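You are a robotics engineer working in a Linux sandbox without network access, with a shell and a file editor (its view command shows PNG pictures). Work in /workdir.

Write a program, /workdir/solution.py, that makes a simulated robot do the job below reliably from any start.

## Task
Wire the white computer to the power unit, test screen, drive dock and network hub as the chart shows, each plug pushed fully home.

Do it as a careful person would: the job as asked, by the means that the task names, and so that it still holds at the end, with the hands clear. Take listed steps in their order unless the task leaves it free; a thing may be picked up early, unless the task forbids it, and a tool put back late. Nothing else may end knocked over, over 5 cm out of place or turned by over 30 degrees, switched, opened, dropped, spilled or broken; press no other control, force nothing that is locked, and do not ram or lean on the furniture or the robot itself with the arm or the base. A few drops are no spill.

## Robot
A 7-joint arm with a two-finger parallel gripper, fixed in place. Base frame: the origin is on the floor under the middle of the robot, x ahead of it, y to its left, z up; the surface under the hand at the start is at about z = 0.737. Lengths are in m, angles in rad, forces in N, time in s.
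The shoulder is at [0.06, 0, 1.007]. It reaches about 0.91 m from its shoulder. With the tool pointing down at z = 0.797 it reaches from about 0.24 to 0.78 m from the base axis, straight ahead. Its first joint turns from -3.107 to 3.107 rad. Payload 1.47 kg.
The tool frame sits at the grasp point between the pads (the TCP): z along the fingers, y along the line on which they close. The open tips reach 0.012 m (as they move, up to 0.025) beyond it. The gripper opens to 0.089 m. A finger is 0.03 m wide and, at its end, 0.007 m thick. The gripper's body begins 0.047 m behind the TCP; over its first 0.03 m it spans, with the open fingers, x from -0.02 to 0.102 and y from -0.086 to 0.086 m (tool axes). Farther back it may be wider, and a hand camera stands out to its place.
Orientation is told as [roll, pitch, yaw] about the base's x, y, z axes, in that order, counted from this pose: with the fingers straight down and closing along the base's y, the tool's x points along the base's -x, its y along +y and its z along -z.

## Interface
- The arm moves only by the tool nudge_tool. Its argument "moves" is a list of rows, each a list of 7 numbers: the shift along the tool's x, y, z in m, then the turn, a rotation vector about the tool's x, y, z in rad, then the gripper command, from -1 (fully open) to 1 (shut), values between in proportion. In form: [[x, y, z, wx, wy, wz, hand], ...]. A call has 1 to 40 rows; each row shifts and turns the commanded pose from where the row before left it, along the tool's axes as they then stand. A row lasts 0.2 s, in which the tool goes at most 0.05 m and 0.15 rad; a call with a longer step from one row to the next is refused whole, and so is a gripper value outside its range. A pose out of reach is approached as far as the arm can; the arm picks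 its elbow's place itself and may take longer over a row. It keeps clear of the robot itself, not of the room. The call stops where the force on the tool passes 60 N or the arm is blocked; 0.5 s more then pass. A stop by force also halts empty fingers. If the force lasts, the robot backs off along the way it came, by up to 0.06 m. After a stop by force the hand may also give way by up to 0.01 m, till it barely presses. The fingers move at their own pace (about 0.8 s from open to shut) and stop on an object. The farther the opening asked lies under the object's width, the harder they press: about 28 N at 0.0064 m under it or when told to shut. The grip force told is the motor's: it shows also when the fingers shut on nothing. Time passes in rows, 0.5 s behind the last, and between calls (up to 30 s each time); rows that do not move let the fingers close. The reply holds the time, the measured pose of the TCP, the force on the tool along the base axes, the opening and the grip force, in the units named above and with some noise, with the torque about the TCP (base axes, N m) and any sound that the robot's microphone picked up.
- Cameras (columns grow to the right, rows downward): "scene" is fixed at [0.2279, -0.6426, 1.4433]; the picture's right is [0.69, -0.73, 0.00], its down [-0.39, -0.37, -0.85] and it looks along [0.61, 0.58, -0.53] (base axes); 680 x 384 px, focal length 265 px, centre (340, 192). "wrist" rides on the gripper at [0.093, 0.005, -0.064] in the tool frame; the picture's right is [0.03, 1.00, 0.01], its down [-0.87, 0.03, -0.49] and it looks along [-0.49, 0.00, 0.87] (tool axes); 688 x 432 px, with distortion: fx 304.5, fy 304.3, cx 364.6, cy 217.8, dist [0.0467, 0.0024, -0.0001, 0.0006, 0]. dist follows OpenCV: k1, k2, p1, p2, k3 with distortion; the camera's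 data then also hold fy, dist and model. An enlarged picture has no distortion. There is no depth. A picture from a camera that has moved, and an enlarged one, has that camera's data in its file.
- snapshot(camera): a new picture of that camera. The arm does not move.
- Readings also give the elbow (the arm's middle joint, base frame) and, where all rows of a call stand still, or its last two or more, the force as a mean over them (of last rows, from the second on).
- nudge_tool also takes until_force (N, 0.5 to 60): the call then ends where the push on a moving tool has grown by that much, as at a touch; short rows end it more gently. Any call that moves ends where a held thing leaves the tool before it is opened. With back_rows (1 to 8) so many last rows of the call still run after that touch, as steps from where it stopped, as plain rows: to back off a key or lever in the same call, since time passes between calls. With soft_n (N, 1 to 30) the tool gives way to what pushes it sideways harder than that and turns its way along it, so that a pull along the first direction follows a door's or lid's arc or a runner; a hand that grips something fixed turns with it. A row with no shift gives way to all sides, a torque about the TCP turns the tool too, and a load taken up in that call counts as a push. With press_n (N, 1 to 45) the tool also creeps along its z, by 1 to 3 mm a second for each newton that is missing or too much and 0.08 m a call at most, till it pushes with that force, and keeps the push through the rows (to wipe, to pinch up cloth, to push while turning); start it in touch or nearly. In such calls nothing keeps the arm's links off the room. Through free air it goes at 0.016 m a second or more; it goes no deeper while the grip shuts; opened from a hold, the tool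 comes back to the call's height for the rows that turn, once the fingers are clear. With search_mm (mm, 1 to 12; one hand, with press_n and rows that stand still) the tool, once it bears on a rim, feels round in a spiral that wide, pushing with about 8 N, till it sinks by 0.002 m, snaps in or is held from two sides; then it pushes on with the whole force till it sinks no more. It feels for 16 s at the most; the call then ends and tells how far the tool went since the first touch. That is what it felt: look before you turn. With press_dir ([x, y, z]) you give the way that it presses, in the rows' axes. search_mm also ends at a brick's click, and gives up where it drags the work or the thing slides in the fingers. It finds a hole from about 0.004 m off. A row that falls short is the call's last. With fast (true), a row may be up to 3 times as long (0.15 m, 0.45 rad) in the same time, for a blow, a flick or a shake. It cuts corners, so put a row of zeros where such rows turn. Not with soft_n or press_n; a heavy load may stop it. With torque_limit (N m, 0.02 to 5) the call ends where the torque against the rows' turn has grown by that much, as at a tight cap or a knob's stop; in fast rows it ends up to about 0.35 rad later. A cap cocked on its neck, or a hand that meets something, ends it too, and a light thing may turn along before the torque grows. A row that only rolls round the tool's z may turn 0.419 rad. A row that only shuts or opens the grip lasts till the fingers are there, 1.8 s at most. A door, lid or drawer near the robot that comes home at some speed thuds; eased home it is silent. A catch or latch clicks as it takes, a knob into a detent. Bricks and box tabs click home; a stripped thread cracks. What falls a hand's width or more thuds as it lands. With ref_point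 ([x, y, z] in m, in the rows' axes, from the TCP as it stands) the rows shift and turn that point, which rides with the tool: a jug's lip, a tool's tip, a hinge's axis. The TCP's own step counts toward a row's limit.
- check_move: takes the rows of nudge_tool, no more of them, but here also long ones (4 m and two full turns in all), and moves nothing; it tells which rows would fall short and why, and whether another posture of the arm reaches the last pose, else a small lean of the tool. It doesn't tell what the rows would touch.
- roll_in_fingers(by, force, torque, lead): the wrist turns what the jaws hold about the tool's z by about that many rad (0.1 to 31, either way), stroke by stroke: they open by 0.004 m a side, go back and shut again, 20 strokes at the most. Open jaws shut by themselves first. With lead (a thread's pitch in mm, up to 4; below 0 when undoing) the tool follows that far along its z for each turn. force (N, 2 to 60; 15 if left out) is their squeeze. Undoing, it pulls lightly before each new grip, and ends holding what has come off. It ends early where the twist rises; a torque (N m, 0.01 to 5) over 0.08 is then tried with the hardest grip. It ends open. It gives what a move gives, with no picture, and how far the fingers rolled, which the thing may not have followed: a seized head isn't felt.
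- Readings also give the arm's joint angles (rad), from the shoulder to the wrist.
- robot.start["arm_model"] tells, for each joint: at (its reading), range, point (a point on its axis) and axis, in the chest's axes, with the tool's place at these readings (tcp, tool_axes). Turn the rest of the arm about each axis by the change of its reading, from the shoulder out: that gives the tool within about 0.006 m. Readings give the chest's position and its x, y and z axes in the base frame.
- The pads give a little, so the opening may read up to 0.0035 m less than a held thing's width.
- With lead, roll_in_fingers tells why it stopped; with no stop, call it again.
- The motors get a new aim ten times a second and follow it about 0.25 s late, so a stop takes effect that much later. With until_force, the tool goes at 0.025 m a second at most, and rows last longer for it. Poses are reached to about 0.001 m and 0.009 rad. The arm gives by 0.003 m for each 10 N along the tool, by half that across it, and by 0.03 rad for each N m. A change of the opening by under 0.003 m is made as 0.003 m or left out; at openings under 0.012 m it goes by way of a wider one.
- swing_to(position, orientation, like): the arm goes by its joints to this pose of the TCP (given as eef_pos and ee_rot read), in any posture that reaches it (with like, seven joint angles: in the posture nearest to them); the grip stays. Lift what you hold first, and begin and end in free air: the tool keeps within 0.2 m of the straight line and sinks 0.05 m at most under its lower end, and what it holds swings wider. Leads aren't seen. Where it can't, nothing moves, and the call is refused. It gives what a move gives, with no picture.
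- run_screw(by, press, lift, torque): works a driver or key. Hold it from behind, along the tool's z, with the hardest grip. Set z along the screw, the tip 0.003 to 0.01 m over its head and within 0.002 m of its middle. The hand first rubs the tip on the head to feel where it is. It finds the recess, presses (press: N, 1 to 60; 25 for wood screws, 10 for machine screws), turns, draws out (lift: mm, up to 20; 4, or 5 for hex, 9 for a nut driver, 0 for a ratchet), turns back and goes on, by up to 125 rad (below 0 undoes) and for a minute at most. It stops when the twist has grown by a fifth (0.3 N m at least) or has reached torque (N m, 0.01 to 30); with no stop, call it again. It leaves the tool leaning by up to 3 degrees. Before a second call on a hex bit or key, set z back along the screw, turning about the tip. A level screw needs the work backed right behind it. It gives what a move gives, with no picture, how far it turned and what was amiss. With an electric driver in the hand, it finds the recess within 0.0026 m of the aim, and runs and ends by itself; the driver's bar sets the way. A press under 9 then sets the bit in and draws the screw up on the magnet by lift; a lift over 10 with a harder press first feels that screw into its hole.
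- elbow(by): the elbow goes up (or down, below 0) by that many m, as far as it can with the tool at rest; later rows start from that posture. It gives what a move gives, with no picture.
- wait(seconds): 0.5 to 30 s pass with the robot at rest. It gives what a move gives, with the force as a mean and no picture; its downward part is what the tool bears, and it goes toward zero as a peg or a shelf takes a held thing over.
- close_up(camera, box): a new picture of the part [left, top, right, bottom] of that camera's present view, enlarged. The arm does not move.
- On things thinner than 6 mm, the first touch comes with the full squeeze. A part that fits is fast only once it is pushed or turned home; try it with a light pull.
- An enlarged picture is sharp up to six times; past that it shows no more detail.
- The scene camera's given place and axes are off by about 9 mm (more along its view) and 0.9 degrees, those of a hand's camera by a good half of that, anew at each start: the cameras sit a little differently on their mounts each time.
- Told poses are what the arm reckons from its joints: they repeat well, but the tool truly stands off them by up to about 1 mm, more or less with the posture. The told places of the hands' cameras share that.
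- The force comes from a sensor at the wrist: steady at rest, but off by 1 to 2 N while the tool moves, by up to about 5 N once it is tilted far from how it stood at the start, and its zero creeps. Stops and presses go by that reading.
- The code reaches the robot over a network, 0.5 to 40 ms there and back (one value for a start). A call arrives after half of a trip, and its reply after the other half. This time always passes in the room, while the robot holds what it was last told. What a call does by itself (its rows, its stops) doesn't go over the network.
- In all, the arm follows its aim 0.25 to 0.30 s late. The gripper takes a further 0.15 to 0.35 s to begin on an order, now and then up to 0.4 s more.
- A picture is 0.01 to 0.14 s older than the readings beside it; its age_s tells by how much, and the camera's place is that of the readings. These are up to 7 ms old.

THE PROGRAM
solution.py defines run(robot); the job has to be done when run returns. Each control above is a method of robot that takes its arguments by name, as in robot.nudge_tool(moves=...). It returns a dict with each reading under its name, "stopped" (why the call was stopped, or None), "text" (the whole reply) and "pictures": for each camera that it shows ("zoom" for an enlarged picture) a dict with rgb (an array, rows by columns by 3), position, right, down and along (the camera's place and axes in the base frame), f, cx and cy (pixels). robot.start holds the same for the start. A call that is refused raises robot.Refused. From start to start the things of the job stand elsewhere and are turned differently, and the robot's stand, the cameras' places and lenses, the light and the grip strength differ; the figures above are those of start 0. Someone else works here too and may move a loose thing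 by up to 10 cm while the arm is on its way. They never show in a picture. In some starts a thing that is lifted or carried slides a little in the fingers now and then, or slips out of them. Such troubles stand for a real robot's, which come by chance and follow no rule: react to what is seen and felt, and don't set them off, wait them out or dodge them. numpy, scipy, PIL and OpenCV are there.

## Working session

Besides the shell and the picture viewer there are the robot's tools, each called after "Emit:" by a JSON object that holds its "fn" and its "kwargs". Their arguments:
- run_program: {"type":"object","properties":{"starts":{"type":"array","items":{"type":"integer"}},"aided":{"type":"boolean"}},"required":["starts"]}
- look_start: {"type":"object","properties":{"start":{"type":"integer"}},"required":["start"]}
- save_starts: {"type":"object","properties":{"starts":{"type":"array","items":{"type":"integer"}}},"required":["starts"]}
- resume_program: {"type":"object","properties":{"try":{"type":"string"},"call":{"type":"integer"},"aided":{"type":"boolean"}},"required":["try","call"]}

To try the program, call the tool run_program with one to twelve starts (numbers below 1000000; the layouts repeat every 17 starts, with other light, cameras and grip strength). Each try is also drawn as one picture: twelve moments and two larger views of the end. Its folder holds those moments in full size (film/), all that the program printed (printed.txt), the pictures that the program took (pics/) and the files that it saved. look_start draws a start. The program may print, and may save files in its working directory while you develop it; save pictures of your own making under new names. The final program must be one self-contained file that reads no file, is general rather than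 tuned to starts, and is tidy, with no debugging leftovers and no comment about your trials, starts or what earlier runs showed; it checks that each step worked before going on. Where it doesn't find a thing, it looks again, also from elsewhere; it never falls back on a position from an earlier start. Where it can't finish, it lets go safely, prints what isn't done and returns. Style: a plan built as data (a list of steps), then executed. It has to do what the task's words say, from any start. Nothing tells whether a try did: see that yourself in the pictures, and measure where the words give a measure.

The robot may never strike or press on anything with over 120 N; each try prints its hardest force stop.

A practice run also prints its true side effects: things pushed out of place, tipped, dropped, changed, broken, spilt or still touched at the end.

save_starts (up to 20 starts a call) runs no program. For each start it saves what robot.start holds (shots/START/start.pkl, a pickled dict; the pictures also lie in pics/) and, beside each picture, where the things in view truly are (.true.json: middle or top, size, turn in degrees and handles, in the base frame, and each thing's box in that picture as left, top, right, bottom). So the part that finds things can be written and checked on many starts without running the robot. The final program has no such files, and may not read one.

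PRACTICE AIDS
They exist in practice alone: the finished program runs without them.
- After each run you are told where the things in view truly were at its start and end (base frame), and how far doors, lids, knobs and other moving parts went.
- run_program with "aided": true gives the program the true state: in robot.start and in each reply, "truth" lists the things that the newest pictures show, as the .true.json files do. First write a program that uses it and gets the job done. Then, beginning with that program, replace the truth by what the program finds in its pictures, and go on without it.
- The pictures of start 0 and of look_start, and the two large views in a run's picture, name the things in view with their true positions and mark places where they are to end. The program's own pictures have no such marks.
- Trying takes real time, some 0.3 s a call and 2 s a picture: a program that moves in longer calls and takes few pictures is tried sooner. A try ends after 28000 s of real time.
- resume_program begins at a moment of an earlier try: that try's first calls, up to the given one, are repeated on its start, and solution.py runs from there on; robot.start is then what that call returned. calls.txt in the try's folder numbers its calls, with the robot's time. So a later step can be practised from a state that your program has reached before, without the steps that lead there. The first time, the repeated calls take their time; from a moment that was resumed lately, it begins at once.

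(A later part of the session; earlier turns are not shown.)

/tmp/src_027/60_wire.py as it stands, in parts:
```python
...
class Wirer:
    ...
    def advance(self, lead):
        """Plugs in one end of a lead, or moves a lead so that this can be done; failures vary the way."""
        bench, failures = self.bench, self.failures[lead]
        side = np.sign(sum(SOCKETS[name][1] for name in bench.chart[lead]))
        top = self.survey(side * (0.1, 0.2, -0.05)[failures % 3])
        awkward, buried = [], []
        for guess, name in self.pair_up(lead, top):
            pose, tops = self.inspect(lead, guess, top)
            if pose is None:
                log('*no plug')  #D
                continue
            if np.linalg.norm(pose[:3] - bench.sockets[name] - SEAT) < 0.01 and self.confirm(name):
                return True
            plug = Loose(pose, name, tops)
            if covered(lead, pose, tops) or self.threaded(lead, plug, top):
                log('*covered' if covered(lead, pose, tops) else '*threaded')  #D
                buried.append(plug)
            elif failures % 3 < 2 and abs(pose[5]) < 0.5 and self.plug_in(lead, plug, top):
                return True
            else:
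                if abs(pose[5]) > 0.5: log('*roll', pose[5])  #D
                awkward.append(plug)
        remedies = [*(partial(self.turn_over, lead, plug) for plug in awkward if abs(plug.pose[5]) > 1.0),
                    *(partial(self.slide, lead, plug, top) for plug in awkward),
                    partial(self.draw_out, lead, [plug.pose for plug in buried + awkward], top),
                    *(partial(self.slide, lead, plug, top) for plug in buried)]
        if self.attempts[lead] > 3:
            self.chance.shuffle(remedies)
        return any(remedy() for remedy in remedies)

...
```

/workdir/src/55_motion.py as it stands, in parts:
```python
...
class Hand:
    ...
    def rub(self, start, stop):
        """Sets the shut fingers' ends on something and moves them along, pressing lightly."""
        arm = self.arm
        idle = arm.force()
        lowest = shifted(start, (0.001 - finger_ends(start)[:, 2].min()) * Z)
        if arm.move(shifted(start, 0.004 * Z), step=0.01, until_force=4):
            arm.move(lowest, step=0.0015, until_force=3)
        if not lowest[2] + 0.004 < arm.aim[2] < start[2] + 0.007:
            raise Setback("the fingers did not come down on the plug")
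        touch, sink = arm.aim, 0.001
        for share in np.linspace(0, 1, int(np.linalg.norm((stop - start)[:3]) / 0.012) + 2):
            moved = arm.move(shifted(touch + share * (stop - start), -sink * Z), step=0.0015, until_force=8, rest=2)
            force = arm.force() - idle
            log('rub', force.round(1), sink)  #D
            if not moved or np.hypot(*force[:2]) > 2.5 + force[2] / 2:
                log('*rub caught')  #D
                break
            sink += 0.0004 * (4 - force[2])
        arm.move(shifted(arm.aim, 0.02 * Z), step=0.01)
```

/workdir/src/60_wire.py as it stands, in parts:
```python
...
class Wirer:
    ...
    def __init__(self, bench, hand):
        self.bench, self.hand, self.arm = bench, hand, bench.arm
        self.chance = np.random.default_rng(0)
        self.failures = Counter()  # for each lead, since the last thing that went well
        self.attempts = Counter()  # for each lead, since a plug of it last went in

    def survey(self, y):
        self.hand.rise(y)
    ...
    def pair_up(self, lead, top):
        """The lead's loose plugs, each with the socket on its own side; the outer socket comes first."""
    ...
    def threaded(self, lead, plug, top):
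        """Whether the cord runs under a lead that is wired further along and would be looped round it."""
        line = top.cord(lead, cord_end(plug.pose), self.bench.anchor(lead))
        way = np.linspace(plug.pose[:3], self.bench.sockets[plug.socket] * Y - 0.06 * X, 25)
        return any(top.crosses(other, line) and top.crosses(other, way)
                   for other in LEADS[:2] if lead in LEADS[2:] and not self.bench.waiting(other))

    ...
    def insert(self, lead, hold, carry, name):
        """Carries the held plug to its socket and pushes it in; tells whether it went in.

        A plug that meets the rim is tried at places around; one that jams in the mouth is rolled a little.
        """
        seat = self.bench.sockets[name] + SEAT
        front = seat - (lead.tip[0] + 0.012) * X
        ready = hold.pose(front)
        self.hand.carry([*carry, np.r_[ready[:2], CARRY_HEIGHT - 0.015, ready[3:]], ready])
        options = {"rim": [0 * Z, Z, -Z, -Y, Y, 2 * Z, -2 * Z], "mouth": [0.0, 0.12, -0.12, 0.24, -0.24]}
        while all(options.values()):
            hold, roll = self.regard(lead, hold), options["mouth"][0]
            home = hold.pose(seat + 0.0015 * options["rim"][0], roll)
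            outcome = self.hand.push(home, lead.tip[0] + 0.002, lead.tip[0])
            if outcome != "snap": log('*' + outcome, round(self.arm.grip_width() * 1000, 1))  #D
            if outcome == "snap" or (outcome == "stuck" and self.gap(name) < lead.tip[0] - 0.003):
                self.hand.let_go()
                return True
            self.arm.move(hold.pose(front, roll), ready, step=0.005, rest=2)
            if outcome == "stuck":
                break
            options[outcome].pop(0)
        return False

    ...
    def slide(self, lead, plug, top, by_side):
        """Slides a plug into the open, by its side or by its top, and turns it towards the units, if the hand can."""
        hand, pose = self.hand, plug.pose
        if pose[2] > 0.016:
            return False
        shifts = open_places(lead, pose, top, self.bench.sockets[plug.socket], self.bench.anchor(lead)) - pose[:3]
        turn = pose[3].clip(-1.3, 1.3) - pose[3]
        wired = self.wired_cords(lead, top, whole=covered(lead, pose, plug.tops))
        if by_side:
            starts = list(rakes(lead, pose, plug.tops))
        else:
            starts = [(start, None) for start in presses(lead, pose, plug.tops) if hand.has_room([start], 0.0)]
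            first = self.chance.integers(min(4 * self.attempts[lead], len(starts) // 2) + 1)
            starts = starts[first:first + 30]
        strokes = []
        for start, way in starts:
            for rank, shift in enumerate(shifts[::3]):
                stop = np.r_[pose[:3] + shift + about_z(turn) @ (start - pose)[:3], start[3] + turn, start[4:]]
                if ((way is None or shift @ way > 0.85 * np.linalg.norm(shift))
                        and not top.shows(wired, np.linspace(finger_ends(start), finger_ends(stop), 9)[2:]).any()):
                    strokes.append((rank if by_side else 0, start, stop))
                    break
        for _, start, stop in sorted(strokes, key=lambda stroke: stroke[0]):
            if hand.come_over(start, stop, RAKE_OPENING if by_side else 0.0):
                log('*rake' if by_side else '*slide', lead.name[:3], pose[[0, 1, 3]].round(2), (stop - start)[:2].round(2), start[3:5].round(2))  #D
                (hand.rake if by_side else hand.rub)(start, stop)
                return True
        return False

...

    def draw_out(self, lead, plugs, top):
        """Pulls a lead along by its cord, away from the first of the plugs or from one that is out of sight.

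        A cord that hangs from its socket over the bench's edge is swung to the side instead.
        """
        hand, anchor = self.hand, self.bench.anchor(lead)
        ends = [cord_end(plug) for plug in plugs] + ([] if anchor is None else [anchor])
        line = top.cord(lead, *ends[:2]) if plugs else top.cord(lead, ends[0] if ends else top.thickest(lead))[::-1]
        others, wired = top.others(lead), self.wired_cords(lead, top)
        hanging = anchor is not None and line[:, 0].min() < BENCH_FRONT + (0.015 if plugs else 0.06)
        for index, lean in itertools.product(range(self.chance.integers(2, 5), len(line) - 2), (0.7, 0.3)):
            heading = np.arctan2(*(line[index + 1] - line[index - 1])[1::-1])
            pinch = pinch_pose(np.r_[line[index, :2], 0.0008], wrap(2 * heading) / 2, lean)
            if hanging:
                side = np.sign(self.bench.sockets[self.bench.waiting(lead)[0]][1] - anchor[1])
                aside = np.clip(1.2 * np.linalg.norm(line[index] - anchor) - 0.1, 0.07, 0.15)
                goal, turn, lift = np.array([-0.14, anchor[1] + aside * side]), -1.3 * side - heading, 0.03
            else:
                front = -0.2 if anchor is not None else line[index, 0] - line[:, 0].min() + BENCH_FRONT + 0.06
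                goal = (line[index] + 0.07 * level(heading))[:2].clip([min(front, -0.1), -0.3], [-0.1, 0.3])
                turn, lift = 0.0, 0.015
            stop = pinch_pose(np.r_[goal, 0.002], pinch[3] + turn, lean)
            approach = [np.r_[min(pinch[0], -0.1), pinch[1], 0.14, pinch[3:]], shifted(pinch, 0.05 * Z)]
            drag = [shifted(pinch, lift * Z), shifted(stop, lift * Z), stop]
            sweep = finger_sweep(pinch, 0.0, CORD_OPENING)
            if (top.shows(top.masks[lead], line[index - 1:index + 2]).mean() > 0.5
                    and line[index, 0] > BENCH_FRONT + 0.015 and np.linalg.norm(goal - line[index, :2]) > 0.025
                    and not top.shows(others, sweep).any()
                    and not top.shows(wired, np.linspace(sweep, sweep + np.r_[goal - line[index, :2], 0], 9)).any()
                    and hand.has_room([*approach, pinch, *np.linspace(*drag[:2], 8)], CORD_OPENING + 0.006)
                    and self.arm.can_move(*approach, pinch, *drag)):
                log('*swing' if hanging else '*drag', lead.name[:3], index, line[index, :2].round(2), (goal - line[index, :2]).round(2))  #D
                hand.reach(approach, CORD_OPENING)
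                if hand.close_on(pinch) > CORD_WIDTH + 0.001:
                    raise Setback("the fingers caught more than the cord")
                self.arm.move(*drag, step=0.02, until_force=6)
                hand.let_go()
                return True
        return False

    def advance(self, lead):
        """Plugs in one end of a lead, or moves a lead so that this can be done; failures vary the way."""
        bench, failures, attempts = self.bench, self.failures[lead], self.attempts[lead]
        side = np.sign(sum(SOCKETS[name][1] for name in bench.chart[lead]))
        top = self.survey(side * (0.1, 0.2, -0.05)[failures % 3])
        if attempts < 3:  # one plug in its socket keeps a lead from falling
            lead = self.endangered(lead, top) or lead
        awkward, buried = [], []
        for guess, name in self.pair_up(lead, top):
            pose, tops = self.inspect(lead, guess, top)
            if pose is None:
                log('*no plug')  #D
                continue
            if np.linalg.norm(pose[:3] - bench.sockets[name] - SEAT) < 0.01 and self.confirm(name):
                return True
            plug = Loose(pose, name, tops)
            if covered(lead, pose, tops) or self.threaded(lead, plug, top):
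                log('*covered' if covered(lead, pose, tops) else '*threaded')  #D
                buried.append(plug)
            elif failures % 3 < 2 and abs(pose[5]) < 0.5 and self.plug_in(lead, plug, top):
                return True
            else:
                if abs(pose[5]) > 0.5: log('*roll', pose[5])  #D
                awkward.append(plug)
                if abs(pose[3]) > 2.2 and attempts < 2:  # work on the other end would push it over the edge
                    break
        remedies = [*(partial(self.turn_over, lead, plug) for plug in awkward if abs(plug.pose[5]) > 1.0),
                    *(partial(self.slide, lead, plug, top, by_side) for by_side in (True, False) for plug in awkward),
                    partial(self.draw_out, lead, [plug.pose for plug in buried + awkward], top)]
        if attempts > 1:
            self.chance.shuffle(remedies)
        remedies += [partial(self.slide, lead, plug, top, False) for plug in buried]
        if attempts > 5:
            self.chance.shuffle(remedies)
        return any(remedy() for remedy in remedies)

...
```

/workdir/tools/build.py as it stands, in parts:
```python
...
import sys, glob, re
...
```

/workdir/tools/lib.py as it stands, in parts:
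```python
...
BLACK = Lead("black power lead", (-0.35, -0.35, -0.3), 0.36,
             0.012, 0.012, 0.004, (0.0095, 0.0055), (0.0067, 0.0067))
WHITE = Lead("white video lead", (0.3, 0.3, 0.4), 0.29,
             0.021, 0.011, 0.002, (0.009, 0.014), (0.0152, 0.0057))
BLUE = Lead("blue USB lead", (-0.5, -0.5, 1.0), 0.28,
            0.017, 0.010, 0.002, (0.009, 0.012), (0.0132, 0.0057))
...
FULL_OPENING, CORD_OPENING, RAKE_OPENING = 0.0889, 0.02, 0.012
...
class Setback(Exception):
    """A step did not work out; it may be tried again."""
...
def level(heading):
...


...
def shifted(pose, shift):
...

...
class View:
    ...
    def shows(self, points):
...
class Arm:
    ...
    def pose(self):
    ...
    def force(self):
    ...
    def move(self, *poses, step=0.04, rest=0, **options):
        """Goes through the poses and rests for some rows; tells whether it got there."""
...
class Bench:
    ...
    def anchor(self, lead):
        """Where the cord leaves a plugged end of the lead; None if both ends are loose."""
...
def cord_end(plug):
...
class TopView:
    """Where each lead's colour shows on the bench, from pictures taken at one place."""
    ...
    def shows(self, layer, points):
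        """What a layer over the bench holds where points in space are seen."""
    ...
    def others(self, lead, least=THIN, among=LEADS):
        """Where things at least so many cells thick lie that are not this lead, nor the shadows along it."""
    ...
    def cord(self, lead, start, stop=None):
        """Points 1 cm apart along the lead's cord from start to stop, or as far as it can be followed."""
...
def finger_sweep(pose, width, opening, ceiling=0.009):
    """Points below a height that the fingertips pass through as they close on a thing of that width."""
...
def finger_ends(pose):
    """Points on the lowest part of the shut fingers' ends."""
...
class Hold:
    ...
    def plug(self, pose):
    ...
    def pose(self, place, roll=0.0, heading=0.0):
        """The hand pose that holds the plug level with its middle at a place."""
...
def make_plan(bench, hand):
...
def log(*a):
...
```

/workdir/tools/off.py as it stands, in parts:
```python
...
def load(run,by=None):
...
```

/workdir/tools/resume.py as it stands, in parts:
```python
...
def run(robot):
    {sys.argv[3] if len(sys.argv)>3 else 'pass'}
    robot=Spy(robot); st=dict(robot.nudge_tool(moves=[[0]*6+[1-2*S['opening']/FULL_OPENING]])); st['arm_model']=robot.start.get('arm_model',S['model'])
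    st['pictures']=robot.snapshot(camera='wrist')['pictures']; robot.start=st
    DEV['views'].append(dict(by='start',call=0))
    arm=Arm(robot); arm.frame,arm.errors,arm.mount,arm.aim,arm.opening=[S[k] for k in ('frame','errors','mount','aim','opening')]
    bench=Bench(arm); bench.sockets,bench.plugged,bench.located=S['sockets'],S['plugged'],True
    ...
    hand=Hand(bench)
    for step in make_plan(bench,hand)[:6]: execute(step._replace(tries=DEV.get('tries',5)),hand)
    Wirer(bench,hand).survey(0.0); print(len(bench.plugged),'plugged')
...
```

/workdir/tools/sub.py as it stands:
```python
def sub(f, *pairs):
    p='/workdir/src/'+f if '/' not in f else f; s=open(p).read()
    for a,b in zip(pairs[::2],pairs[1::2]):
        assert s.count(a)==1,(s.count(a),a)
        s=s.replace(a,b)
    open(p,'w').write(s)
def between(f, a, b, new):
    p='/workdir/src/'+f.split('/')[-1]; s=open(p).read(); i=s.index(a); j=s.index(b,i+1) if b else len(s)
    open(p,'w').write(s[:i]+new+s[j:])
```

```bash
cd /workdir && grep -E "^\[(32[0-9]|33[0-9]|34[0-6]) .*mv" runs/029_start3402/log.txt | grep -v "mv push" | sed 's/ q .*//; s/  */ /g' | cut -c1-130; grep -E "^\[36[01] " runs/029_start3402/log.txt | sed 's/  */ /g' | cut -c1-150 | tail -8
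```

```text
[321 454.0] mv carry [-0.2274 -0.2207 0.0381 -1.9379 0.8035 0.0022] err [ 0.1 -0.2 -1.1] F [ 0.2 -0.3 0.4] w 0.015
[322 456.4] mv carry [-0.2283 -0.2206 0.0842 -1.9379 0.8036 0.0022] err [-0.7 -0.1 -0.8] F [ 0.1 -0.2 0.2] w 0.015
[323 460.1] mv carry [-0.1503 -0.2209 0.0846 -1.933 0.7967 0.0022] err [-0.3 -0.3 -0.4] F [ 0.4 -0.3 0. ] w 0.015
[324 461.4] mv carry [-0.1389 -0.2334 0.0851 -1.643 0.355 0.004 ] err [-0.1 -0.2 0.1] F [-0.2 -0.1 -0.2] w 0.015
[325 465.2] mv carry [-0.0866 -0.2921 0.085 -0.2893 0.3512 -0.0011] err [-0.3 0.4 0. ] F [ 0.1 2.3 -0.7] w 0.0153
[326 466.6] mv carry [-0.0756 -0.3012 0.0847 0.0027 0.7614 0.0054] err [-0.6 4. -0.3] F [ 0.4 5.1 -1.2] w 0.0153
[327 468.1] mv carry [-0.0581 -0.3023 0.0691 0.0044 0.7684 0.0039] err [-0.9 2.8 -0.9] F [ 0.6 4.3 -1. ] w 0.0153
[328 469.5] mv carry [-0.0574 -0.3026 0.059 0.0064 0.7684 0.0039] err [-0.2 2.5 -0.1] F [ 0.3 3.9 -1.1] w 0.0153
[344 488.9] mv grip [-0.0315 -0.3057 0.0595 -0.004 0.7644 0.0024] err [-1. -0.6 -0.3] F [ 0.4 0.6 -0.8] w 0.0258
[345 491.5] mv let_go [-0.0475 -0.3068 0.1022 -0.004 0.7593 -0.0048] err [ 0.4 -1.7 -0.5] F [ 0.3 0.1 -0.9] w 0.0258
[361 515.3] fit_roll [-0.0698 0.0612 0.0291 1.4334 0.0591 -0.1291] 0.7922 0.0 TRUE[-0.1 -0.8 0.1] -0 93
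[361 515.3] fit_roll [-0.0701 0.0614 0.0301 1.4261 0.0613 0.2503] 0.5122 -0.0004 TRUE[-0.2 -1. -0.9] 0 93
[361 515.3] fit_roll [-0.0698 0.0612 0.0291 1.4335 0.0597 -0.1303] 0.7922 0.0 TRUE[-0.1 -0.8 0.1] -0 93
[361 515.3] fit_roll [-0.0704 0.0615 0.031 1.4314 0.0581 0.4366] 0.4645 -0.0004 TRUE[-0.3 -1.4 -1.8] -0 93
[361 515.3] fit_roll [-0.0705 0.0614 0.031 1.432 0.0624 -0.9412] 0.4579 -0.0004 TRUE[-0.2 -1.4 -1.8] -0 93
[361 515.3] fit_roll [-0.0699 0.0603 0.0288 1.4295 0.0567 1.4395] 0.6187 0.0009 TRUE[ 0.8 -0.7 0.4] -0 93
[361 515.3] *covered
[361 515.3] SETBACK yellow network lead the lead cannot be got at
```

```bash
cd /workdir && python3 - <<'E'
import glob,re,numpy as np
R=[]
for f in sorted(glob.glob('runs/02[015789]*/log.txt')):
    last=None
    for l in open(f):
        if 'mv carry' in l: last=np.array(re.search(r'F \[([^\]]*)\]',l).group(1).split(),float); c=l.split()[0]
        elif 'regard' in l and last is not None: R.append((abs(last[1]),np.hypot(*last[:2]).round(1),f[5:-8],c)); last=None
R.sort(reverse=True); print(len(R),R[:6]); print(sorted(r[1] for r in R)[-6:])
E
python3 tools/summ.py runs/029_start3414 | cut -c1-600; YR=-0.2,0.3 tools/py tools/tops.py 3 450 runs/029_start3414:201,244,276
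```

```text
460 [(np.float64(4.8), np.float64(5.4), '025_start25', '[127'), (np.float64(3.9), np.float64(3.9), '029_start3402', '[328'), (np.float64(2.4), np.float64(2.4), '029_start3403', '[223'), (np.float64(2.4), np.float64(2.4), '029_start3403', '[174'), (np.float64(2.3), np.float64(2.3), '029_start3403', '[504'), (np.float64(2.2), np.float64(2.2), '029_start3403', '[92')]
[np.float64(2.5), np.float64(2.6), np.float64(2.6), np.float64(2.7), np.float64(3.9), np.float64(5.4)]
029_start3414: ok; ok; ok; ok; ok; @248 no grasp; @250 slide blu [-.05 .07 1.27] [-.1 -.07] [-.25 .03]; @258 rub caught; @260 STOP rise:row 2: force; @263 STOP rise:row 2: force; @266 STOP rise:row 2: force; @269 STOP rise:row 3: force; @280 threaded; @281 drag blu 4 [-.07 .01] [-.05 -.05]; @298 covered; @299 drag blu 3 [-.12 -.03] [-.05 -.05]; @301 STOP close_on:row 12: force; ok; ok; @393 refused; @404 covered; @405 drag yel 17 [-.11 -.17] [ .01 -.07]; ok; @461 LOST screen VIDEO inf; @477 pressed .0057; @478 LOST computer VIDEO inf; ok; @543 high -.11; ok
```

View /workdir/view/m.png

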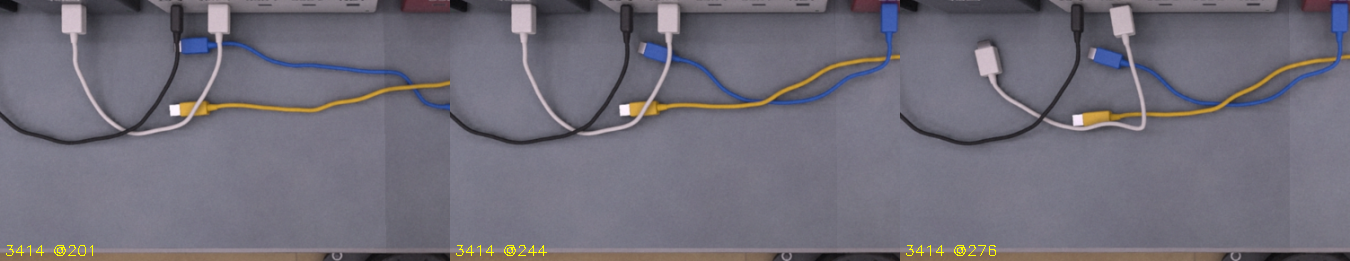

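```bash
cd /workdir && tools/py - <<'E'
from off import *
vs=[v for v in load('runs/029_start3414','survey') if v.d['call'] in (243,244)]
top=TopView(*vs)
w=top.others(BLUE,among=[BLACK,WHITE])
im=np.stack([top.masks[BLUE],top.masks[WHITE],w],-1)*255
im=im[::-1,::-1][:170,230:480]
cv2.imwrite('view/m.png',cv2.resize(im.astype(np.uint8),None,fx=2.5,fy=2.5,interpolation=0))
E
grep -E "^\[(24[89]|25[0-9]) " runs/029_start3414/log.txt | sed 's/ q .*//; s/  */ /g' | cut -c1-120 | tail -14
```

```text
[253 352.9] mv rub [-0.0589 0.0655 0.0349 -0.2469 0.0273 0.0025] err [0. 0. 1.] F [-0.1 -0.3 1.8] w 0.0
[253 352.9] rub [-1.2 -0.5 2.7] 0.001
[254 355.4] mv rub [-0.068 0.0601 0.0348 -0.2468 0.0273 0.0064] err [-0. 0.9 1.4] F [1.6 2.3 2.1] w 0.0
[254 355.4] rub [0.4 2.1 3. ] 0.0015
[255 358.0] mv rub [-0.0771 0.054 0.0332 -0.2469 0.0263 0.0024] err [-0. 1.2 0.2] F [ 0.3 1. -0.7] w 0.0
[255 358.0] rub [-0.8 0.7 0.1] 0.0019
[256 360.6] mv rub [-0.0858 0.0479 0.0319 -0.2469 0.0273 0.0024] err [0.4 1.5 0.5] F [ 1. 1.1 -0.2] w 0.0
[256 360.6] rub [-0.1 0.9 0.7] 0.0035
[257 363.2] mv rub [-0.095 0.0416 0.0309 -0.2469 0.0273 0.0044] err [0.2 1.5 0.9] F [ 2.2 1.8 -0.3] w 0.0
[257 363.2] rub [1.1 1.5 0.5] 0.0048
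[258 365.7] mv rub [-0.1005 0.0368 0.0319 -0.2448 0.0324 0.0074] err [3.9 3.1 3.3] F [6.4 4.1 0.5] w 0.0
[258 365.7] rub [5.3 3.8 1.4] 0.0062
[258 365.7] *rub caught
[259 366.9] mv rub [-0.1011 0.0364 0.0501 -0.252 0.0314 0.0064] err [3.2 2.6 1.5] F [ 6.9 4.3 -1.7] w 0.0
```

View /workdir/view/m.png

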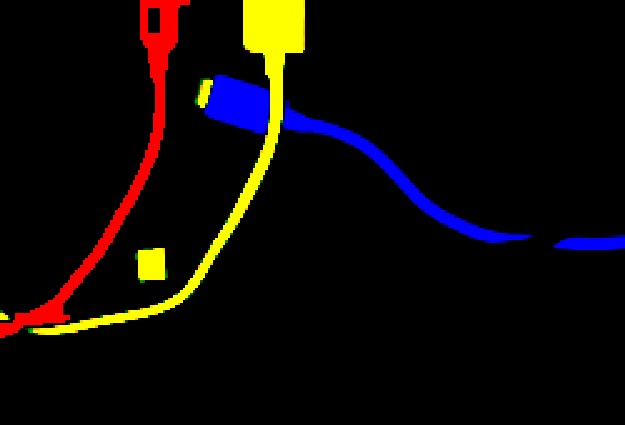

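```bash
cd /workdir && for f in runs/02[5789]*/log.txt; do grep -E "\] rub |\*slide" $f | awk '{ if ($0 ~ /slide/) printf "\n"; else printf "%s ", $NF }'; done | cut -c1-120; echo; python3 tools/summ.py runs/025_start25 | cut -c1-400; grep -n "def waiting" -A14 src/30_row.py
```

```text
0.001 0.0013 0.0014 0.0011 0.001 
0.001 0.0015 0.002 0.0021 
0.001 0.0015 0.0016 0.0017 0.0017 0.0016 
0.001 0.0017 0.0022 0.0016 0.0031 0.0046 
0.001 0.0016 0.0017 0.0016 0.0015 0.0013 
0.001 0.0016 0.0021 0.0036 0.0051 0.0063 0.0071 0.007 0.0074 0.0072 0.0069 0.0072 0.0069 
0.001 0.0018 0.002 0.0019 0.0016 0.0013 0.001 0.0006 
0.001 0.0018 0.0017 0.0021 0.0021 0.002 
0.001 0.0016 0.0015 0.0014 0.001 0.0007 0.0007 0.0013 0.0027 
0.001 0.0014 0.0019 0.0022 0.0037 0.0051 0.0065 
0.001 0.0015 0.0018 0.0033 0.0047 0.0062 0.0077 
0.001 0.0015 0.0018 0.0033 0.0048 0.0062 0.0077 
0.001 0.0014 0.0017 0.0032 0.0046 0.0061 0.0076 
0.001 0.0016 0.0016 0.0015 0.0021 
0.001 0.0016 0.0015 0.0019 0.0017 
0.001 0.0017 0.0022 0.0022 0.0025 0.0028 0.0032 0.0049 0.0064 

0.001 0.0016 0.0016 0.0017 0.0016 0.0013 
0.001 0.0015 0.002 0.0023 0.0039 0.0054 0.0069 
0.001 0.0018 0.0022 0.0022 0.0025 0.0029 0.0036 0.0052 0.0068 
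0.001 0.0016 0.0007 0.0008 
0.001 0.0015 0.001 0.0014 0.0009 0.0007 0.002 0.0034 0.0048 
0.001 0.0011 
0.001 0.0013 0.0015 0.0015 
0.001 0.0015 0.0019 0.0035 0.0048 0.0062 

025_start25: ok; ok; @117 high ; @127 STOP carry:row 6: force; @127 !!white the lead was caught or lost on the way; ok; ok; @226 no grasp; @230 no grasp; @241 slide blu [-.05 -.31 -1.68] [-.05 .03] [1.5 .03]; ok; ok; @336 high .05; ok; ok
70:    def waiting(self, lead):
71-        return [name for name in self.chart[lead] if name not in self.plugged]
72-
73-    def is_wired(self, lead):
74-        return lead in self.chart and not self.waiting(lead)
75-
76-    def anchor(self, lead):
77-        """Where the cord leaves a plugged end of the lead; None if both ends are loose."""
78-        return next((self.sockets[name] - (PLUG_LENGTH + RELIEF_LENGTH) * X
79-                     for name in self.chart[lead] if name in self.plugged), None)
80-
81-    def locate(self):
82-        self.find_units()
83-        self.measure_sockets()
84-        self.located = True
```

```bash
cd /workdir && tools/py - <<'E'
from sub import *
sub('src/55_motion.py','''                log('*rub caught')  #D
                break
            sink += 0.0004 * (4 - force[2])
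''','''                log('*rub caught')  #D
                arm.move(shifted(touch, 0.002 * Z), step=0.005, until_force=5)  # back out of what holds the fingers
                break
            sink += 0.0004 * (4 - force[2])
            if sink > 0.0045:  # they have slipped off
                break
''')
sub('src/60_wire.py','''        self.attempts = Counter()  # for each lead, since a plug of it last went in
''','''        self.attempts = Counter()  # for each lead, since a plug of it last went in
        self.snagged = None  # the socket of a plug whose cord was just felt to be held fast
''',
'''        line = top.cord(lead, cord_end(plug.pose), self.bench.anchor(lead))
        way =''','''        line = np.r_[[plug.pose[:3]], top.cord(lead, cord_end(plug.pose), self.bench.anchor(lead))]
        way =''',
'''        options = {"rim"''','''        if abs(self.arm.force()[1]) > 3.2 and self.attempts[lead] < 3:
            self.snagged = name
            raise Setback("the cord is held fast somewhere")
        options = {"rim"''',
'''                if ((way is None or shift @ way > 0.85 * np.linalg.norm(shift))
                        and not top.shows(wired, np.linspace(finger_ends(start), finger_ends(stop), 9)[2:]).any()):
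''','''                track = np.linspace(finger_ends(start), finger_ends(stop), 25)
                if ((way is None or shift @ way > 0.85 * np.linalg.norm(shift))
                        and not top.shows(wired, track[6:]).any() and not top.shows(wired, track.mean(1)).any()):
''',
'def draw_out(self, lead, plugs, top):','def draw_out(self, lead, plugs, top, lift):',
'''                goal, turn, lift = np.array([-0.14, anchor[1] + aside * side]), -1.3 * side - heading, 0.03
''','''                goal, turn, lift = np.array([-0.14, anchor[1] + aside * side]), -1.3 * side - heading, 0.03
''',
'''                turn, lift = 0.0, 0.015
''','''                turn = 0.0
''',
'''        awkward, buried = [], []
        for guess, name in self.pair_up(lead, top):
''','''        awkward, buried = [], []
        snagged, self.snagged = self.snagged, None
        pairs = self.pair_up(lead, top)
        for guess, name in [pair for pair in pairs if pair[1] != snagged] or pairs:
''',
'''                    partial(self.draw_out, lead, [plug.pose for plug in buried + awkward], top)]''',
'''                    partial(self.draw_out, lead, [plug.pose for plug in buried + awkward], top, lift)]''',
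'''        remedies = [*(partial(self.turn_over''','''        lift = 0.05 if snagged or attempts % 3 == 2 else 0.015  # the higher one takes a plug over a cord beneath it
        remedies = [*(partial(self.turn_over''')
E
python3 tools/resume.py runs/029_start3402 305 "DEV['tries']=8"
```

```text
1540 lines
```

Emit:
{"fn": "resume_program", "kwargs": {"try": "029_start3402", "call": 304, "aided": true}}

```text
start 3402: the program ran to its end; ended at 553 s after 89 calls; force stops 0; side effects: none; picture: runs/030_start3402/film.png
truly, at the start (base frame, m): black lead middle [0.404, 0.329, 0.739]; black plug middle [0.378, 0.521, 0.741], turned -16.0 degrees; black plug middle [0.485, 0.156, 0.741], turned -135.0 degrees; yellow lead middle [0.382, 0.194, 0.739]; yellow plug middle [0.446, 0.375, 0.748], turned -29.0 degrees; yellow plug middle [0.363, -0.001, 0.742], turned 179.0 degrees; white lead middle [0.456, 0.499, 0.738]; white plug middle [0.545, 0.594, 0.741], turned -77.0 degrees; white plug middle [0.477, 0.352, 0.741], turned -143.0 degrees; blue lead middle [0.534, 0.153, 0.738]; blue plug middle [0.554, 0.308, 0.74], turned 1.0 degrees; blue plug middle [0.459, 0.025, 0.74], turned 129.0 degrees
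truly, at the end (base frame, m): black lead middle [0.514, 0.456, 0.75]; black plug middle [0.604, 0.572, 0.771], turned -92.0 degrees; black plug middle [0.597, 0.344, 0.771], turned -92.0 degrees; yellow lead middle [0.498, 0.063, 0.758]; yellow plug middle [0.593, 0.16, 0.771], turned -92.0 degrees; yellow plug middle [0.586, -0.053, 0.771], turned -92.0 degrees; white lead middle [0.518, 0.39, 0.76]; white plug middle [0.6, 0.452, 0.771], turned -92.0 degrees; white plug middle [0.595, 0.3, 0.771], turned -91.0 degrees; blue lead middle [0.51, 0.149, 0.76]; blue plug middle [0.592, 0.206, 0.772], turned -92.0 degrees; blue plug middle [0.588, 0.07, 0.771], turned -92.0 degrees
8 plugged
```

```bash
cd /workdir && python3 tools/summ.py runs/030_* | cut -c1-700; YR=-0.4,0.36 tools/py tools/tops.py 2 600 runs/030_start3402:all
```

```text
030_start3402: ok; ok
```

View /workdir/view/m.png

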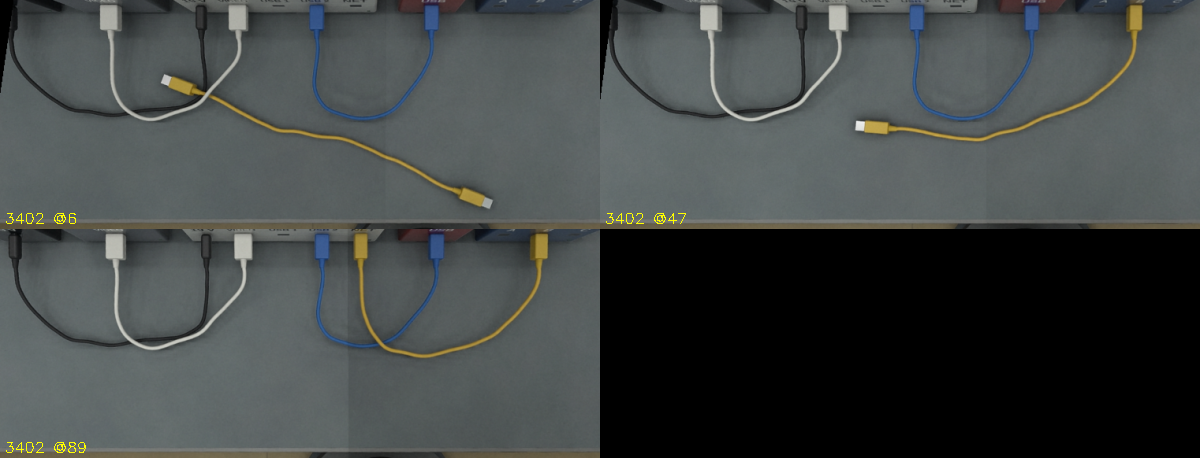

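```bash
cd /workdir && python3 - <<'E'
s=open('tools/resume.py').read()
s=s.replace("    for step in make_plan(bench,hand)[:6]:","    plan=make_plan(bench,hand); wirer=plan[2].action.func.__self__\n    {sys.argv[4] if len(sys.argv)>4 else 'pass'}\n    for step in plan[:6]:")
open('tools/resume.py','w').write(s)
E
python3 tools/resume.py runs/029_start3402 329 "DEV['tries']=8" "log('*F',arm.force()); hand.way_back=[np.array(p) for p in ([-.0581,-.305,.07,0,.77,0],[-.075,-.305,.085,0,.77,0],[-.0866,-.2921,.085,-.2893,.35,0],[-.1389,-.2334,.085,-1.643,.35,0],[-.15,-.2207,.085,-1.938,.8,0],[-.2274,-.2207,.085,-1.938,.8,0],[-.2274,-.2207,.029,-1.938,.8,0])]; hand.set_down(); wirer.snagged='hub B'; wirer.failures[YELLOW]=wirer.attempts[YELLOW]=1"
```

```text
1542 lines
```

Emit:
{"fn": "resume_program", "kwargs": {"try": "029_start3402", "call": 328, "aided": true}}

```text
start 3402: the program ran to its end; ended at 746 s after 165 calls; force stops 0; side effects: none; picture: runs/031_start3402/film.png
truly, at the start (base frame, m): black lead middle [0.404, 0.329, 0.739]; black plug middle [0.378, 0.521, 0.741], turned -16.0 degrees; black plug middle [0.485, 0.156, 0.741], turned -135.0 degrees; yellow lead middle [0.382, 0.194, 0.739]; yellow plug middle [0.446, 0.375, 0.748], turned -29.0 degrees; yellow plug middle [0.363, -0.001, 0.742], turned 179.0 degrees; white lead middle [0.456, 0.499, 0.738]; white plug middle [0.545, 0.594, 0.741], turned -77.0 degrees; white plug middle [0.477, 0.352, 0.741], turned -143.0 degrees; blue lead middle [0.534, 0.153, 0.738]; blue plug middle [0.554, 0.308, 0.74], turned 1.0 degrees; blue plug middle [0.459, 0.025, 0.74], turned 129.0 degrees
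truly, at the end (base frame, m): black lead middle [0.551, 0.412, 0.761]; black plug middle [0.603, 0.57, 0.771], turned -87.0 degrees; black plug middle [0.596, 0.343, 0.771], turned -88.0 degrees; yellow lead middle [0.546, 0.117, 0.762]; yellow plug middle [0.542, 0.315, 0.76], turned -4.0 degrees; yellow plug middle [0.586, -0.052, 0.771], turned -94.0 degrees; white lead middle [0.517, 0.39, 0.762]; white plug middle [0.6, 0.452, 0.771], turned -92.0 degrees; white plug middle [0.595, 0.3, 0.771], turned -92.0 degrees; blue lead middle [0.509, 0.149, 0.761]; blue plug middle [0.592, 0.206, 0.771], turned -92.0 degrees; blue plug middle [0.588, 0.07, 0.771], turned -92.0 degrees
7 plugged
```

```bash
cd /workdir && python3 tools/summ.py runs/031_* | cut -c1-700; YR=-0.4,0.36 tools/py tools/tops.py 2 600 runs/031_start3402:all
```

```text
031_start3402: @2 F [ .2624 3.8299 -1.07 ]; @20 threaded; @21 drag yel 22 [-.15 -.14] [ .04 -.06]; @25 STOP draw_out:row 7: force; @31 refused; ok; @87 covered; @87 !!yellow the lead cannot be got at; @101 covered; @101 !!yellow the lead cannot be got at; @116 covered; @116 !!yellow the lead cannot be got at; @130 covered; @130 !!yellow the lead cannot be got at; @144 covered; @144 !!yellow the lead cannot be got at; @159 covered; @159 !!yellow the lead cannot be got at
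```

View /workdir/view/m.png

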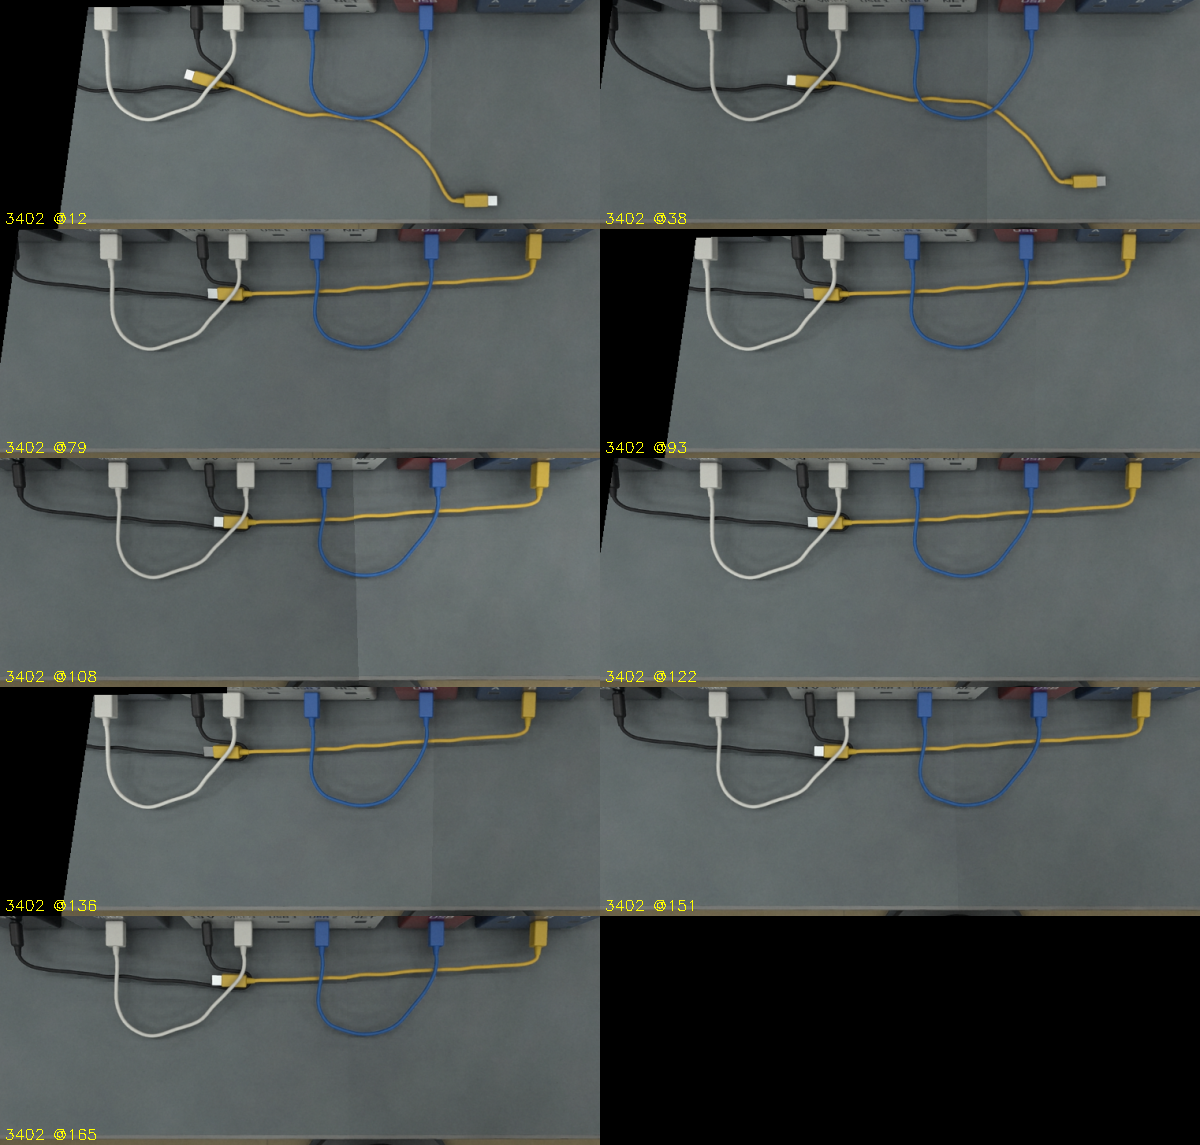

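```bash
cd /workdir && python3 tools/resume.py runs/029_start3402 352 "DEV['tries']=0" "p=pinch_pose(np.array([-.066,.003,.0008]),-1.57,.3); log('*room',hand.has_room([p],.026)); hand.reach([np.r_[-.1,p[1],.14,p[3:]],shifted(p,.05*Z)],.02); log('*w',hand.close_on(p)); [log('*',h,arm.move(shifted(p,h*Z),step=.005,rest=2,until_force=10),arm.force().round(0),arm.grip_width()) for h in (.02,.04,.06,.08,.1,.12) if np.linalg.norm(arm.force())<14]; arm.look(); arm.move(shifted(arm.aim,-.09*X),shifted(p,-.09*X+.002*Z),step=.01,until_force=8); hand.let_go()"
```

```text
1542 lines
```

Emit:
{"fn": "resume_program", "kwargs": {"try": "029_start3402", "call": 351, "aided": true}}

```text
start 3402: the program ran to its end; ended at 538 s after 20 calls; force stops 0; side effects: none; picture: runs/032_start3402/film.png
truly, at the start (base frame, m): black lead middle [0.404, 0.329, 0.739]; black plug middle [0.378, 0.521, 0.741], turned -16.0 degrees; black plug middle [0.485, 0.156, 0.741], turned -135.0 degrees; yellow lead middle [0.382, 0.194, 0.739]; yellow plug middle [0.446, 0.375, 0.748], turned -29.0 degrees; yellow plug middle [0.363, -0.001, 0.742], turned 179.0 degrees; white lead middle [0.456, 0.499, 0.738]; white plug middle [0.545, 0.594, 0.741], turned -77.0 degrees; white plug middle [0.477, 0.352, 0.741], turned -143.0 degrees; blue lead middle [0.534, 0.153, 0.738]; blue plug middle [0.554, 0.308, 0.74], turned 1.0 degrees; blue plug middle [0.459, 0.025, 0.74], turned 129.0 degrees
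truly, at the end (base frame, m): black lead middle [0.539, 0.422, 0.763]; black plug middle [0.604, 0.571, 0.771], turned -90.0 degrees; black plug middle [0.596, 0.343, 0.771], turned -90.0 degrees; yellow lead middle [0.507, 0.107, 0.757]; yellow plug middle [0.49, 0.295, 0.743], turned -15.0 degrees; yellow plug middle [0.586, -0.052, 0.771], turned -93.0 degrees; white lead middle [0.519, 0.392, 0.783]; white plug middle [0.6, 0.452, 0.772], turned -92.0 degrees; white plug middle [0.595, 0.3, 0.772], turned -92.0 degrees; blue lead middle [0.511, 0.148, 0.755]; blue plug middle [0.592, 0.206, 0.771], turned -92.0 degrees; blue plug middle [0.588, 0.07, 0.771], turned -92.0 degrees
7 plugged
```

```bash
cd /workdir && python3 tools/summ.py runs/032_* | cut -c1-700; YR=-0.4,0.36 tools/py tools/tops.py 2 600 runs/032_start3402:all
```

```text
032_start3402: @2 room True; @5 w .0031; @6 .02 True [-1. 1. -1.] .0031; @7 .04 True [-. . -3.] .0031; @8 .06 True [ 2. 1. -7.] .0031; @9 .08 True [ . -7. -2.] .0031; @10 .1 True [ 1. -11. -4.] .0031; @11 .12 True [ 1. -16. -7.] .0031; @13 STOP run:row 6: force
```

View /workdir/view/m.png

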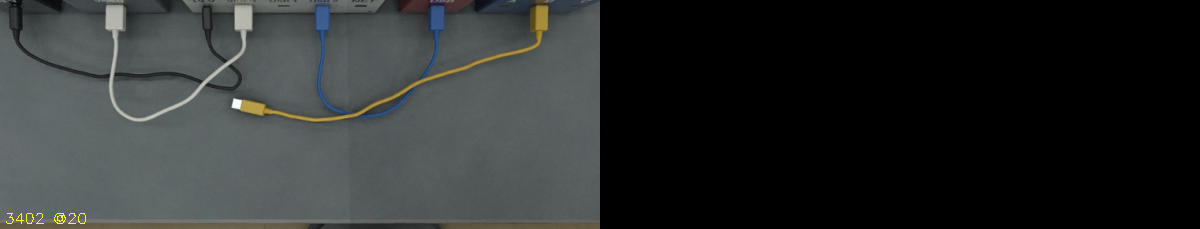

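```bash
cd /workdir && tools/py - <<'E'
from sub import *
sub('src/60_wire.py','''        self.snagged = None  # the socket of a plug whose cord was just felt to be held fast
''','',
'''        if abs(self.arm.force()[1]) > 3.2 and self.attempts[lead] < 3:
            self.snagged = name
            raise Setback("the cord is held fast somewhere")
''','',
'''        snagged, self.snagged = self.snagged, None
        pairs = self.pair_up(lead, top)
        for guess, name in [pair for pair in pairs if pair[1] != snagged] or pairs:
''','''        for guess, name in self.pair_up(lead, top):
''',
'''        lift = 0.05 if snagged or attempts % 3 == 2 else 0.015  # the higher one takes a plug over a cord beneath it
''','',
'''                    partial(self.draw_out, lead, [plug.pose for plug in buried + awkward], top, lift)]''',
'''                    partial(self.draw_out, lead, [plug.pose for plug in buried + awkward], top),
                    *(partial(self.draw_out, lead, [plug.pose], top, aloft=True) for plug in buried)]''',
'def draw_out(self, lead, plugs, top, lift):','def draw_out(self, lead, plugs, top, aloft=False):',
'''        A cord that hangs from its socket over the bench's edge is swung to the side instead.
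''','''        A cord that hangs from its socket over the bench's edge is swung to the side instead.
        Drawn aloft, the plug comes off a cord beneath it on which it is hooked.
''',
'''        for index, lean in itertools.product(range(self.chance.integers(2, 5), len(line) - 2), (0.7, 0.3)):
''','''        indices = range(self.chance.integers(2, 5), len(line) - 2)
        for index, lean in itertools.product(indices[:6] if aloft else indices, (0.7, 0.3)):
''',
'''                goal = (line[index] + 0.07 * level(heading))[:2].clip([min(front, -0.1), -0.3], [-0.1, 0.3])
                turn = 0.0
''','''                pull, lift = (0.025 * level(heading) - 0.06 * X, 0.085) if aloft else (0.07 * level(heading), 0.015)
                goal, turn = (line[index] + pull)[:2].clip([min(front, -0.1), -0.3], [-0.1, 0.3]), 0.0
''',
'''            drag = [shifted(pinch, lift * Z), shifted(stop, lift * Z), stop]
''','''            drag = [shifted(pinch, lift * (Z + 0.15 * level(heading))), shifted(stop, lift * Z), stop]
''',
'''                    and not top.shows(wired, np.linspace(sweep, sweep + np.r_[goal - line[index, :2], 0], 9)).any()
''','''                    and not top.shows(wired, track[-1] if aloft else track).any()
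''',
'''            sweep = finger_sweep(pinch, 0.0, CORD_OPENING)
''','''            sweep = finger_sweep(pinch, 0.0, CORD_OPENING)
            track = np.linspace(sweep, sweep + np.r_[goal - line[index, :2], 0], 9)
''',
"log('*swing' if hanging else '*drag',","log('*swing' if hanging else '*aloft' if aloft else '*drag',",
'self.arm.move(*drag, step=0.02, until_force=6)','self.arm.move(*drag, step=0.02, until_force=14 if aloft else 6)')
E
python3 tools/resume.py runs/029_start3402 352 "DEV['tries']=5"
```

```text
1539 lines
```

Emit:
{"fn": "resume_program", "kwargs": {"try": "029_start3402", "call": 351, "aided": true}}

```text
start 3402: the program ran to its end; ended at 621 s after 73 calls; force stops 0; side effects: none; picture: runs/033_start3402/film.png
truly, at the start (base frame, m): black lead middle [0.404, 0.329, 0.739]; black plug middle [0.378, 0.521, 0.741], turned -16.0 degrees; black plug middle [0.485, 0.156, 0.741], turned -135.0 degrees; yellow lead middle [0.382, 0.194, 0.739]; yellow plug middle [0.446, 0.375, 0.748], turned -29.0 degrees; yellow plug middle [0.363, -0.001, 0.742], turned 179.0 degrees; white lead middle [0.456, 0.499, 0.738]; white plug middle [0.545, 0.594, 0.741], turned -77.0 degrees; white plug middle [0.477, 0.352, 0.741], turned -143.0 degrees; blue lead middle [0.534, 0.153, 0.738]; blue plug middle [0.554, 0.308, 0.74], turned 1.0 degrees; blue plug middle [0.459, 0.025, 0.74], turned 129.0 degrees
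truly, at the end (base frame, m): black lead middle [0.539, 0.422, 0.764]; black plug middle [0.604, 0.571, 0.771], turned -91.0 degrees; black plug middle [0.596, 0.343, 0.77], turned -90.0 degrees; yellow lead middle [0.502, 0.073, 0.753]; yellow plug middle [0.593, 0.16, 0.771], turned -91.0 degrees; yellow plug middle [0.586, -0.053, 0.771], turned -91.0 degrees; white lead middle [0.52, 0.391, 0.786]; white plug middle [0.6, 0.452, 0.772], turned -92.0 degrees; white plug middle [0.595, 0.3, 0.772], turned -91.0 degrees; blue lead middle [0.51, 0.148, 0.757]; blue plug middle [0.592, 0.206, 0.771], turned -92.0 degrees; blue plug middle [0.588, 0.07, 0.771], turned -92.0 degrees
8 plugged
```

```bash
cd /workdir && python3 tools/summ.py runs/033_* | cut -c1-700; python3 tools/resume.py runs/029_start3414 243 "DEV['tries']=6"
```

```text
033_start3402: @14 covered; @15 aloft yel 3 [-.07 .01] [-.06 -.02]; @19 STOP draw_out:row 4: force; @36 high -.39; ok
1539 lines
```

Emit:
{"fn": "resume_program", "kwargs": {"try": "029_start3414", "call": 242, "aided": true}}

```text
start 3414: the program ran to its end; ended at 545 s after 149 calls; force stops 0; side effects: none; picture: runs/034_start3414/film.png
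truly, at the start (base frame, m): black lead middle [0.257, 0.381, 0.749]; black plug middle [0.187, 0.561, 0.752], turned 5.0 degrees; black plug middle [0.265, 0.196, 0.752], turned 167.0 degrees; yellow lead middle [0.461, 0.211, 0.75]; yellow plug middle [0.35, 0.367, 0.752], turned 38.0 degrees; yellow plug middle [0.483, 0.04, 0.752], turned 152.0 degrees; white lead middle [0.363, 0.4, 0.749]; white plug middle [0.355, 0.561, 0.751], turned 10.0 degrees; white plug middle [0.309, 0.255, 0.751], turned 149.0 degrees; blue lead middle [0.44, 0.278, 0.748]; blue plug middle [0.428, 0.434, 0.751], turned 17.0 degrees; blue plug middle [0.434, 0.125, 0.751], turned -174.0 degrees
truly, at the end (base frame, m): black lead middle [0.33, 0.539, 0.763]; black plug middle [0.391, 0.669, 0.781], turned -76.0 degrees; black plug middle [0.447, 0.449, 0.782], turned -76.0 degrees; yellow lead middle [0.433, 0.154, 0.763]; yellow plug middle [0.494, 0.27, 0.782], turned -75.0 degrees; yellow plug middle [0.547, 0.065, 0.782], turned -77.0 degrees; white lead middle [0.36, 0.465, 0.764]; white plug middle [0.42, 0.553, 0.781], turned -76.0 degrees; white plug middle [0.458, 0.406, 0.782], turned -76.0 degrees; blue lead middle [0.42, 0.241, 0.768]; blue plug middle [0.481, 0.315, 0.781], turned -76.0 degrees; blue plug middle [0.515, 0.183, 0.781], turned -75.0 degrees
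8 plugged
```

```bash
cd /workdir && python3 tools/summ.py runs/034_* | cut -c1-700
```

```text
034_start3414: @10 threaded; @11 drag blu 4 [-.07 .01] [-.05 -.05]; ok; ok; ok
```

```bash
cd /workdir && grep -E "^\[19 " runs/033_start3402/log.txt | sed 's/ q .*//; s/  */ /g' | cut -c1-140; tools/py - <<'E'
from sub import *
sub('src/60_wire.py','''                self.arm.move(*drag, step=0.02, until_force=14 if aloft else 6)
''','''                if not self.arm.move(*drag, step=0.02, until_force=14 if aloft else 6):
                    self.arm.move(np.r_[self.arm.aim[:2], stop[2] + 0.01, self.arm.aim[3:]], step=0.02, until_force=6)
''')
E
python3 tools/build.py dev
```

```text
[19 535.9] mv draw_out [-0.0709 0.0017 0.0836 -1.5651 0.2941 -0.0088] err [58.8 22.6 53.3] F [ 2.2 4.4 -6.3] w 0.0027
1527 lines
```

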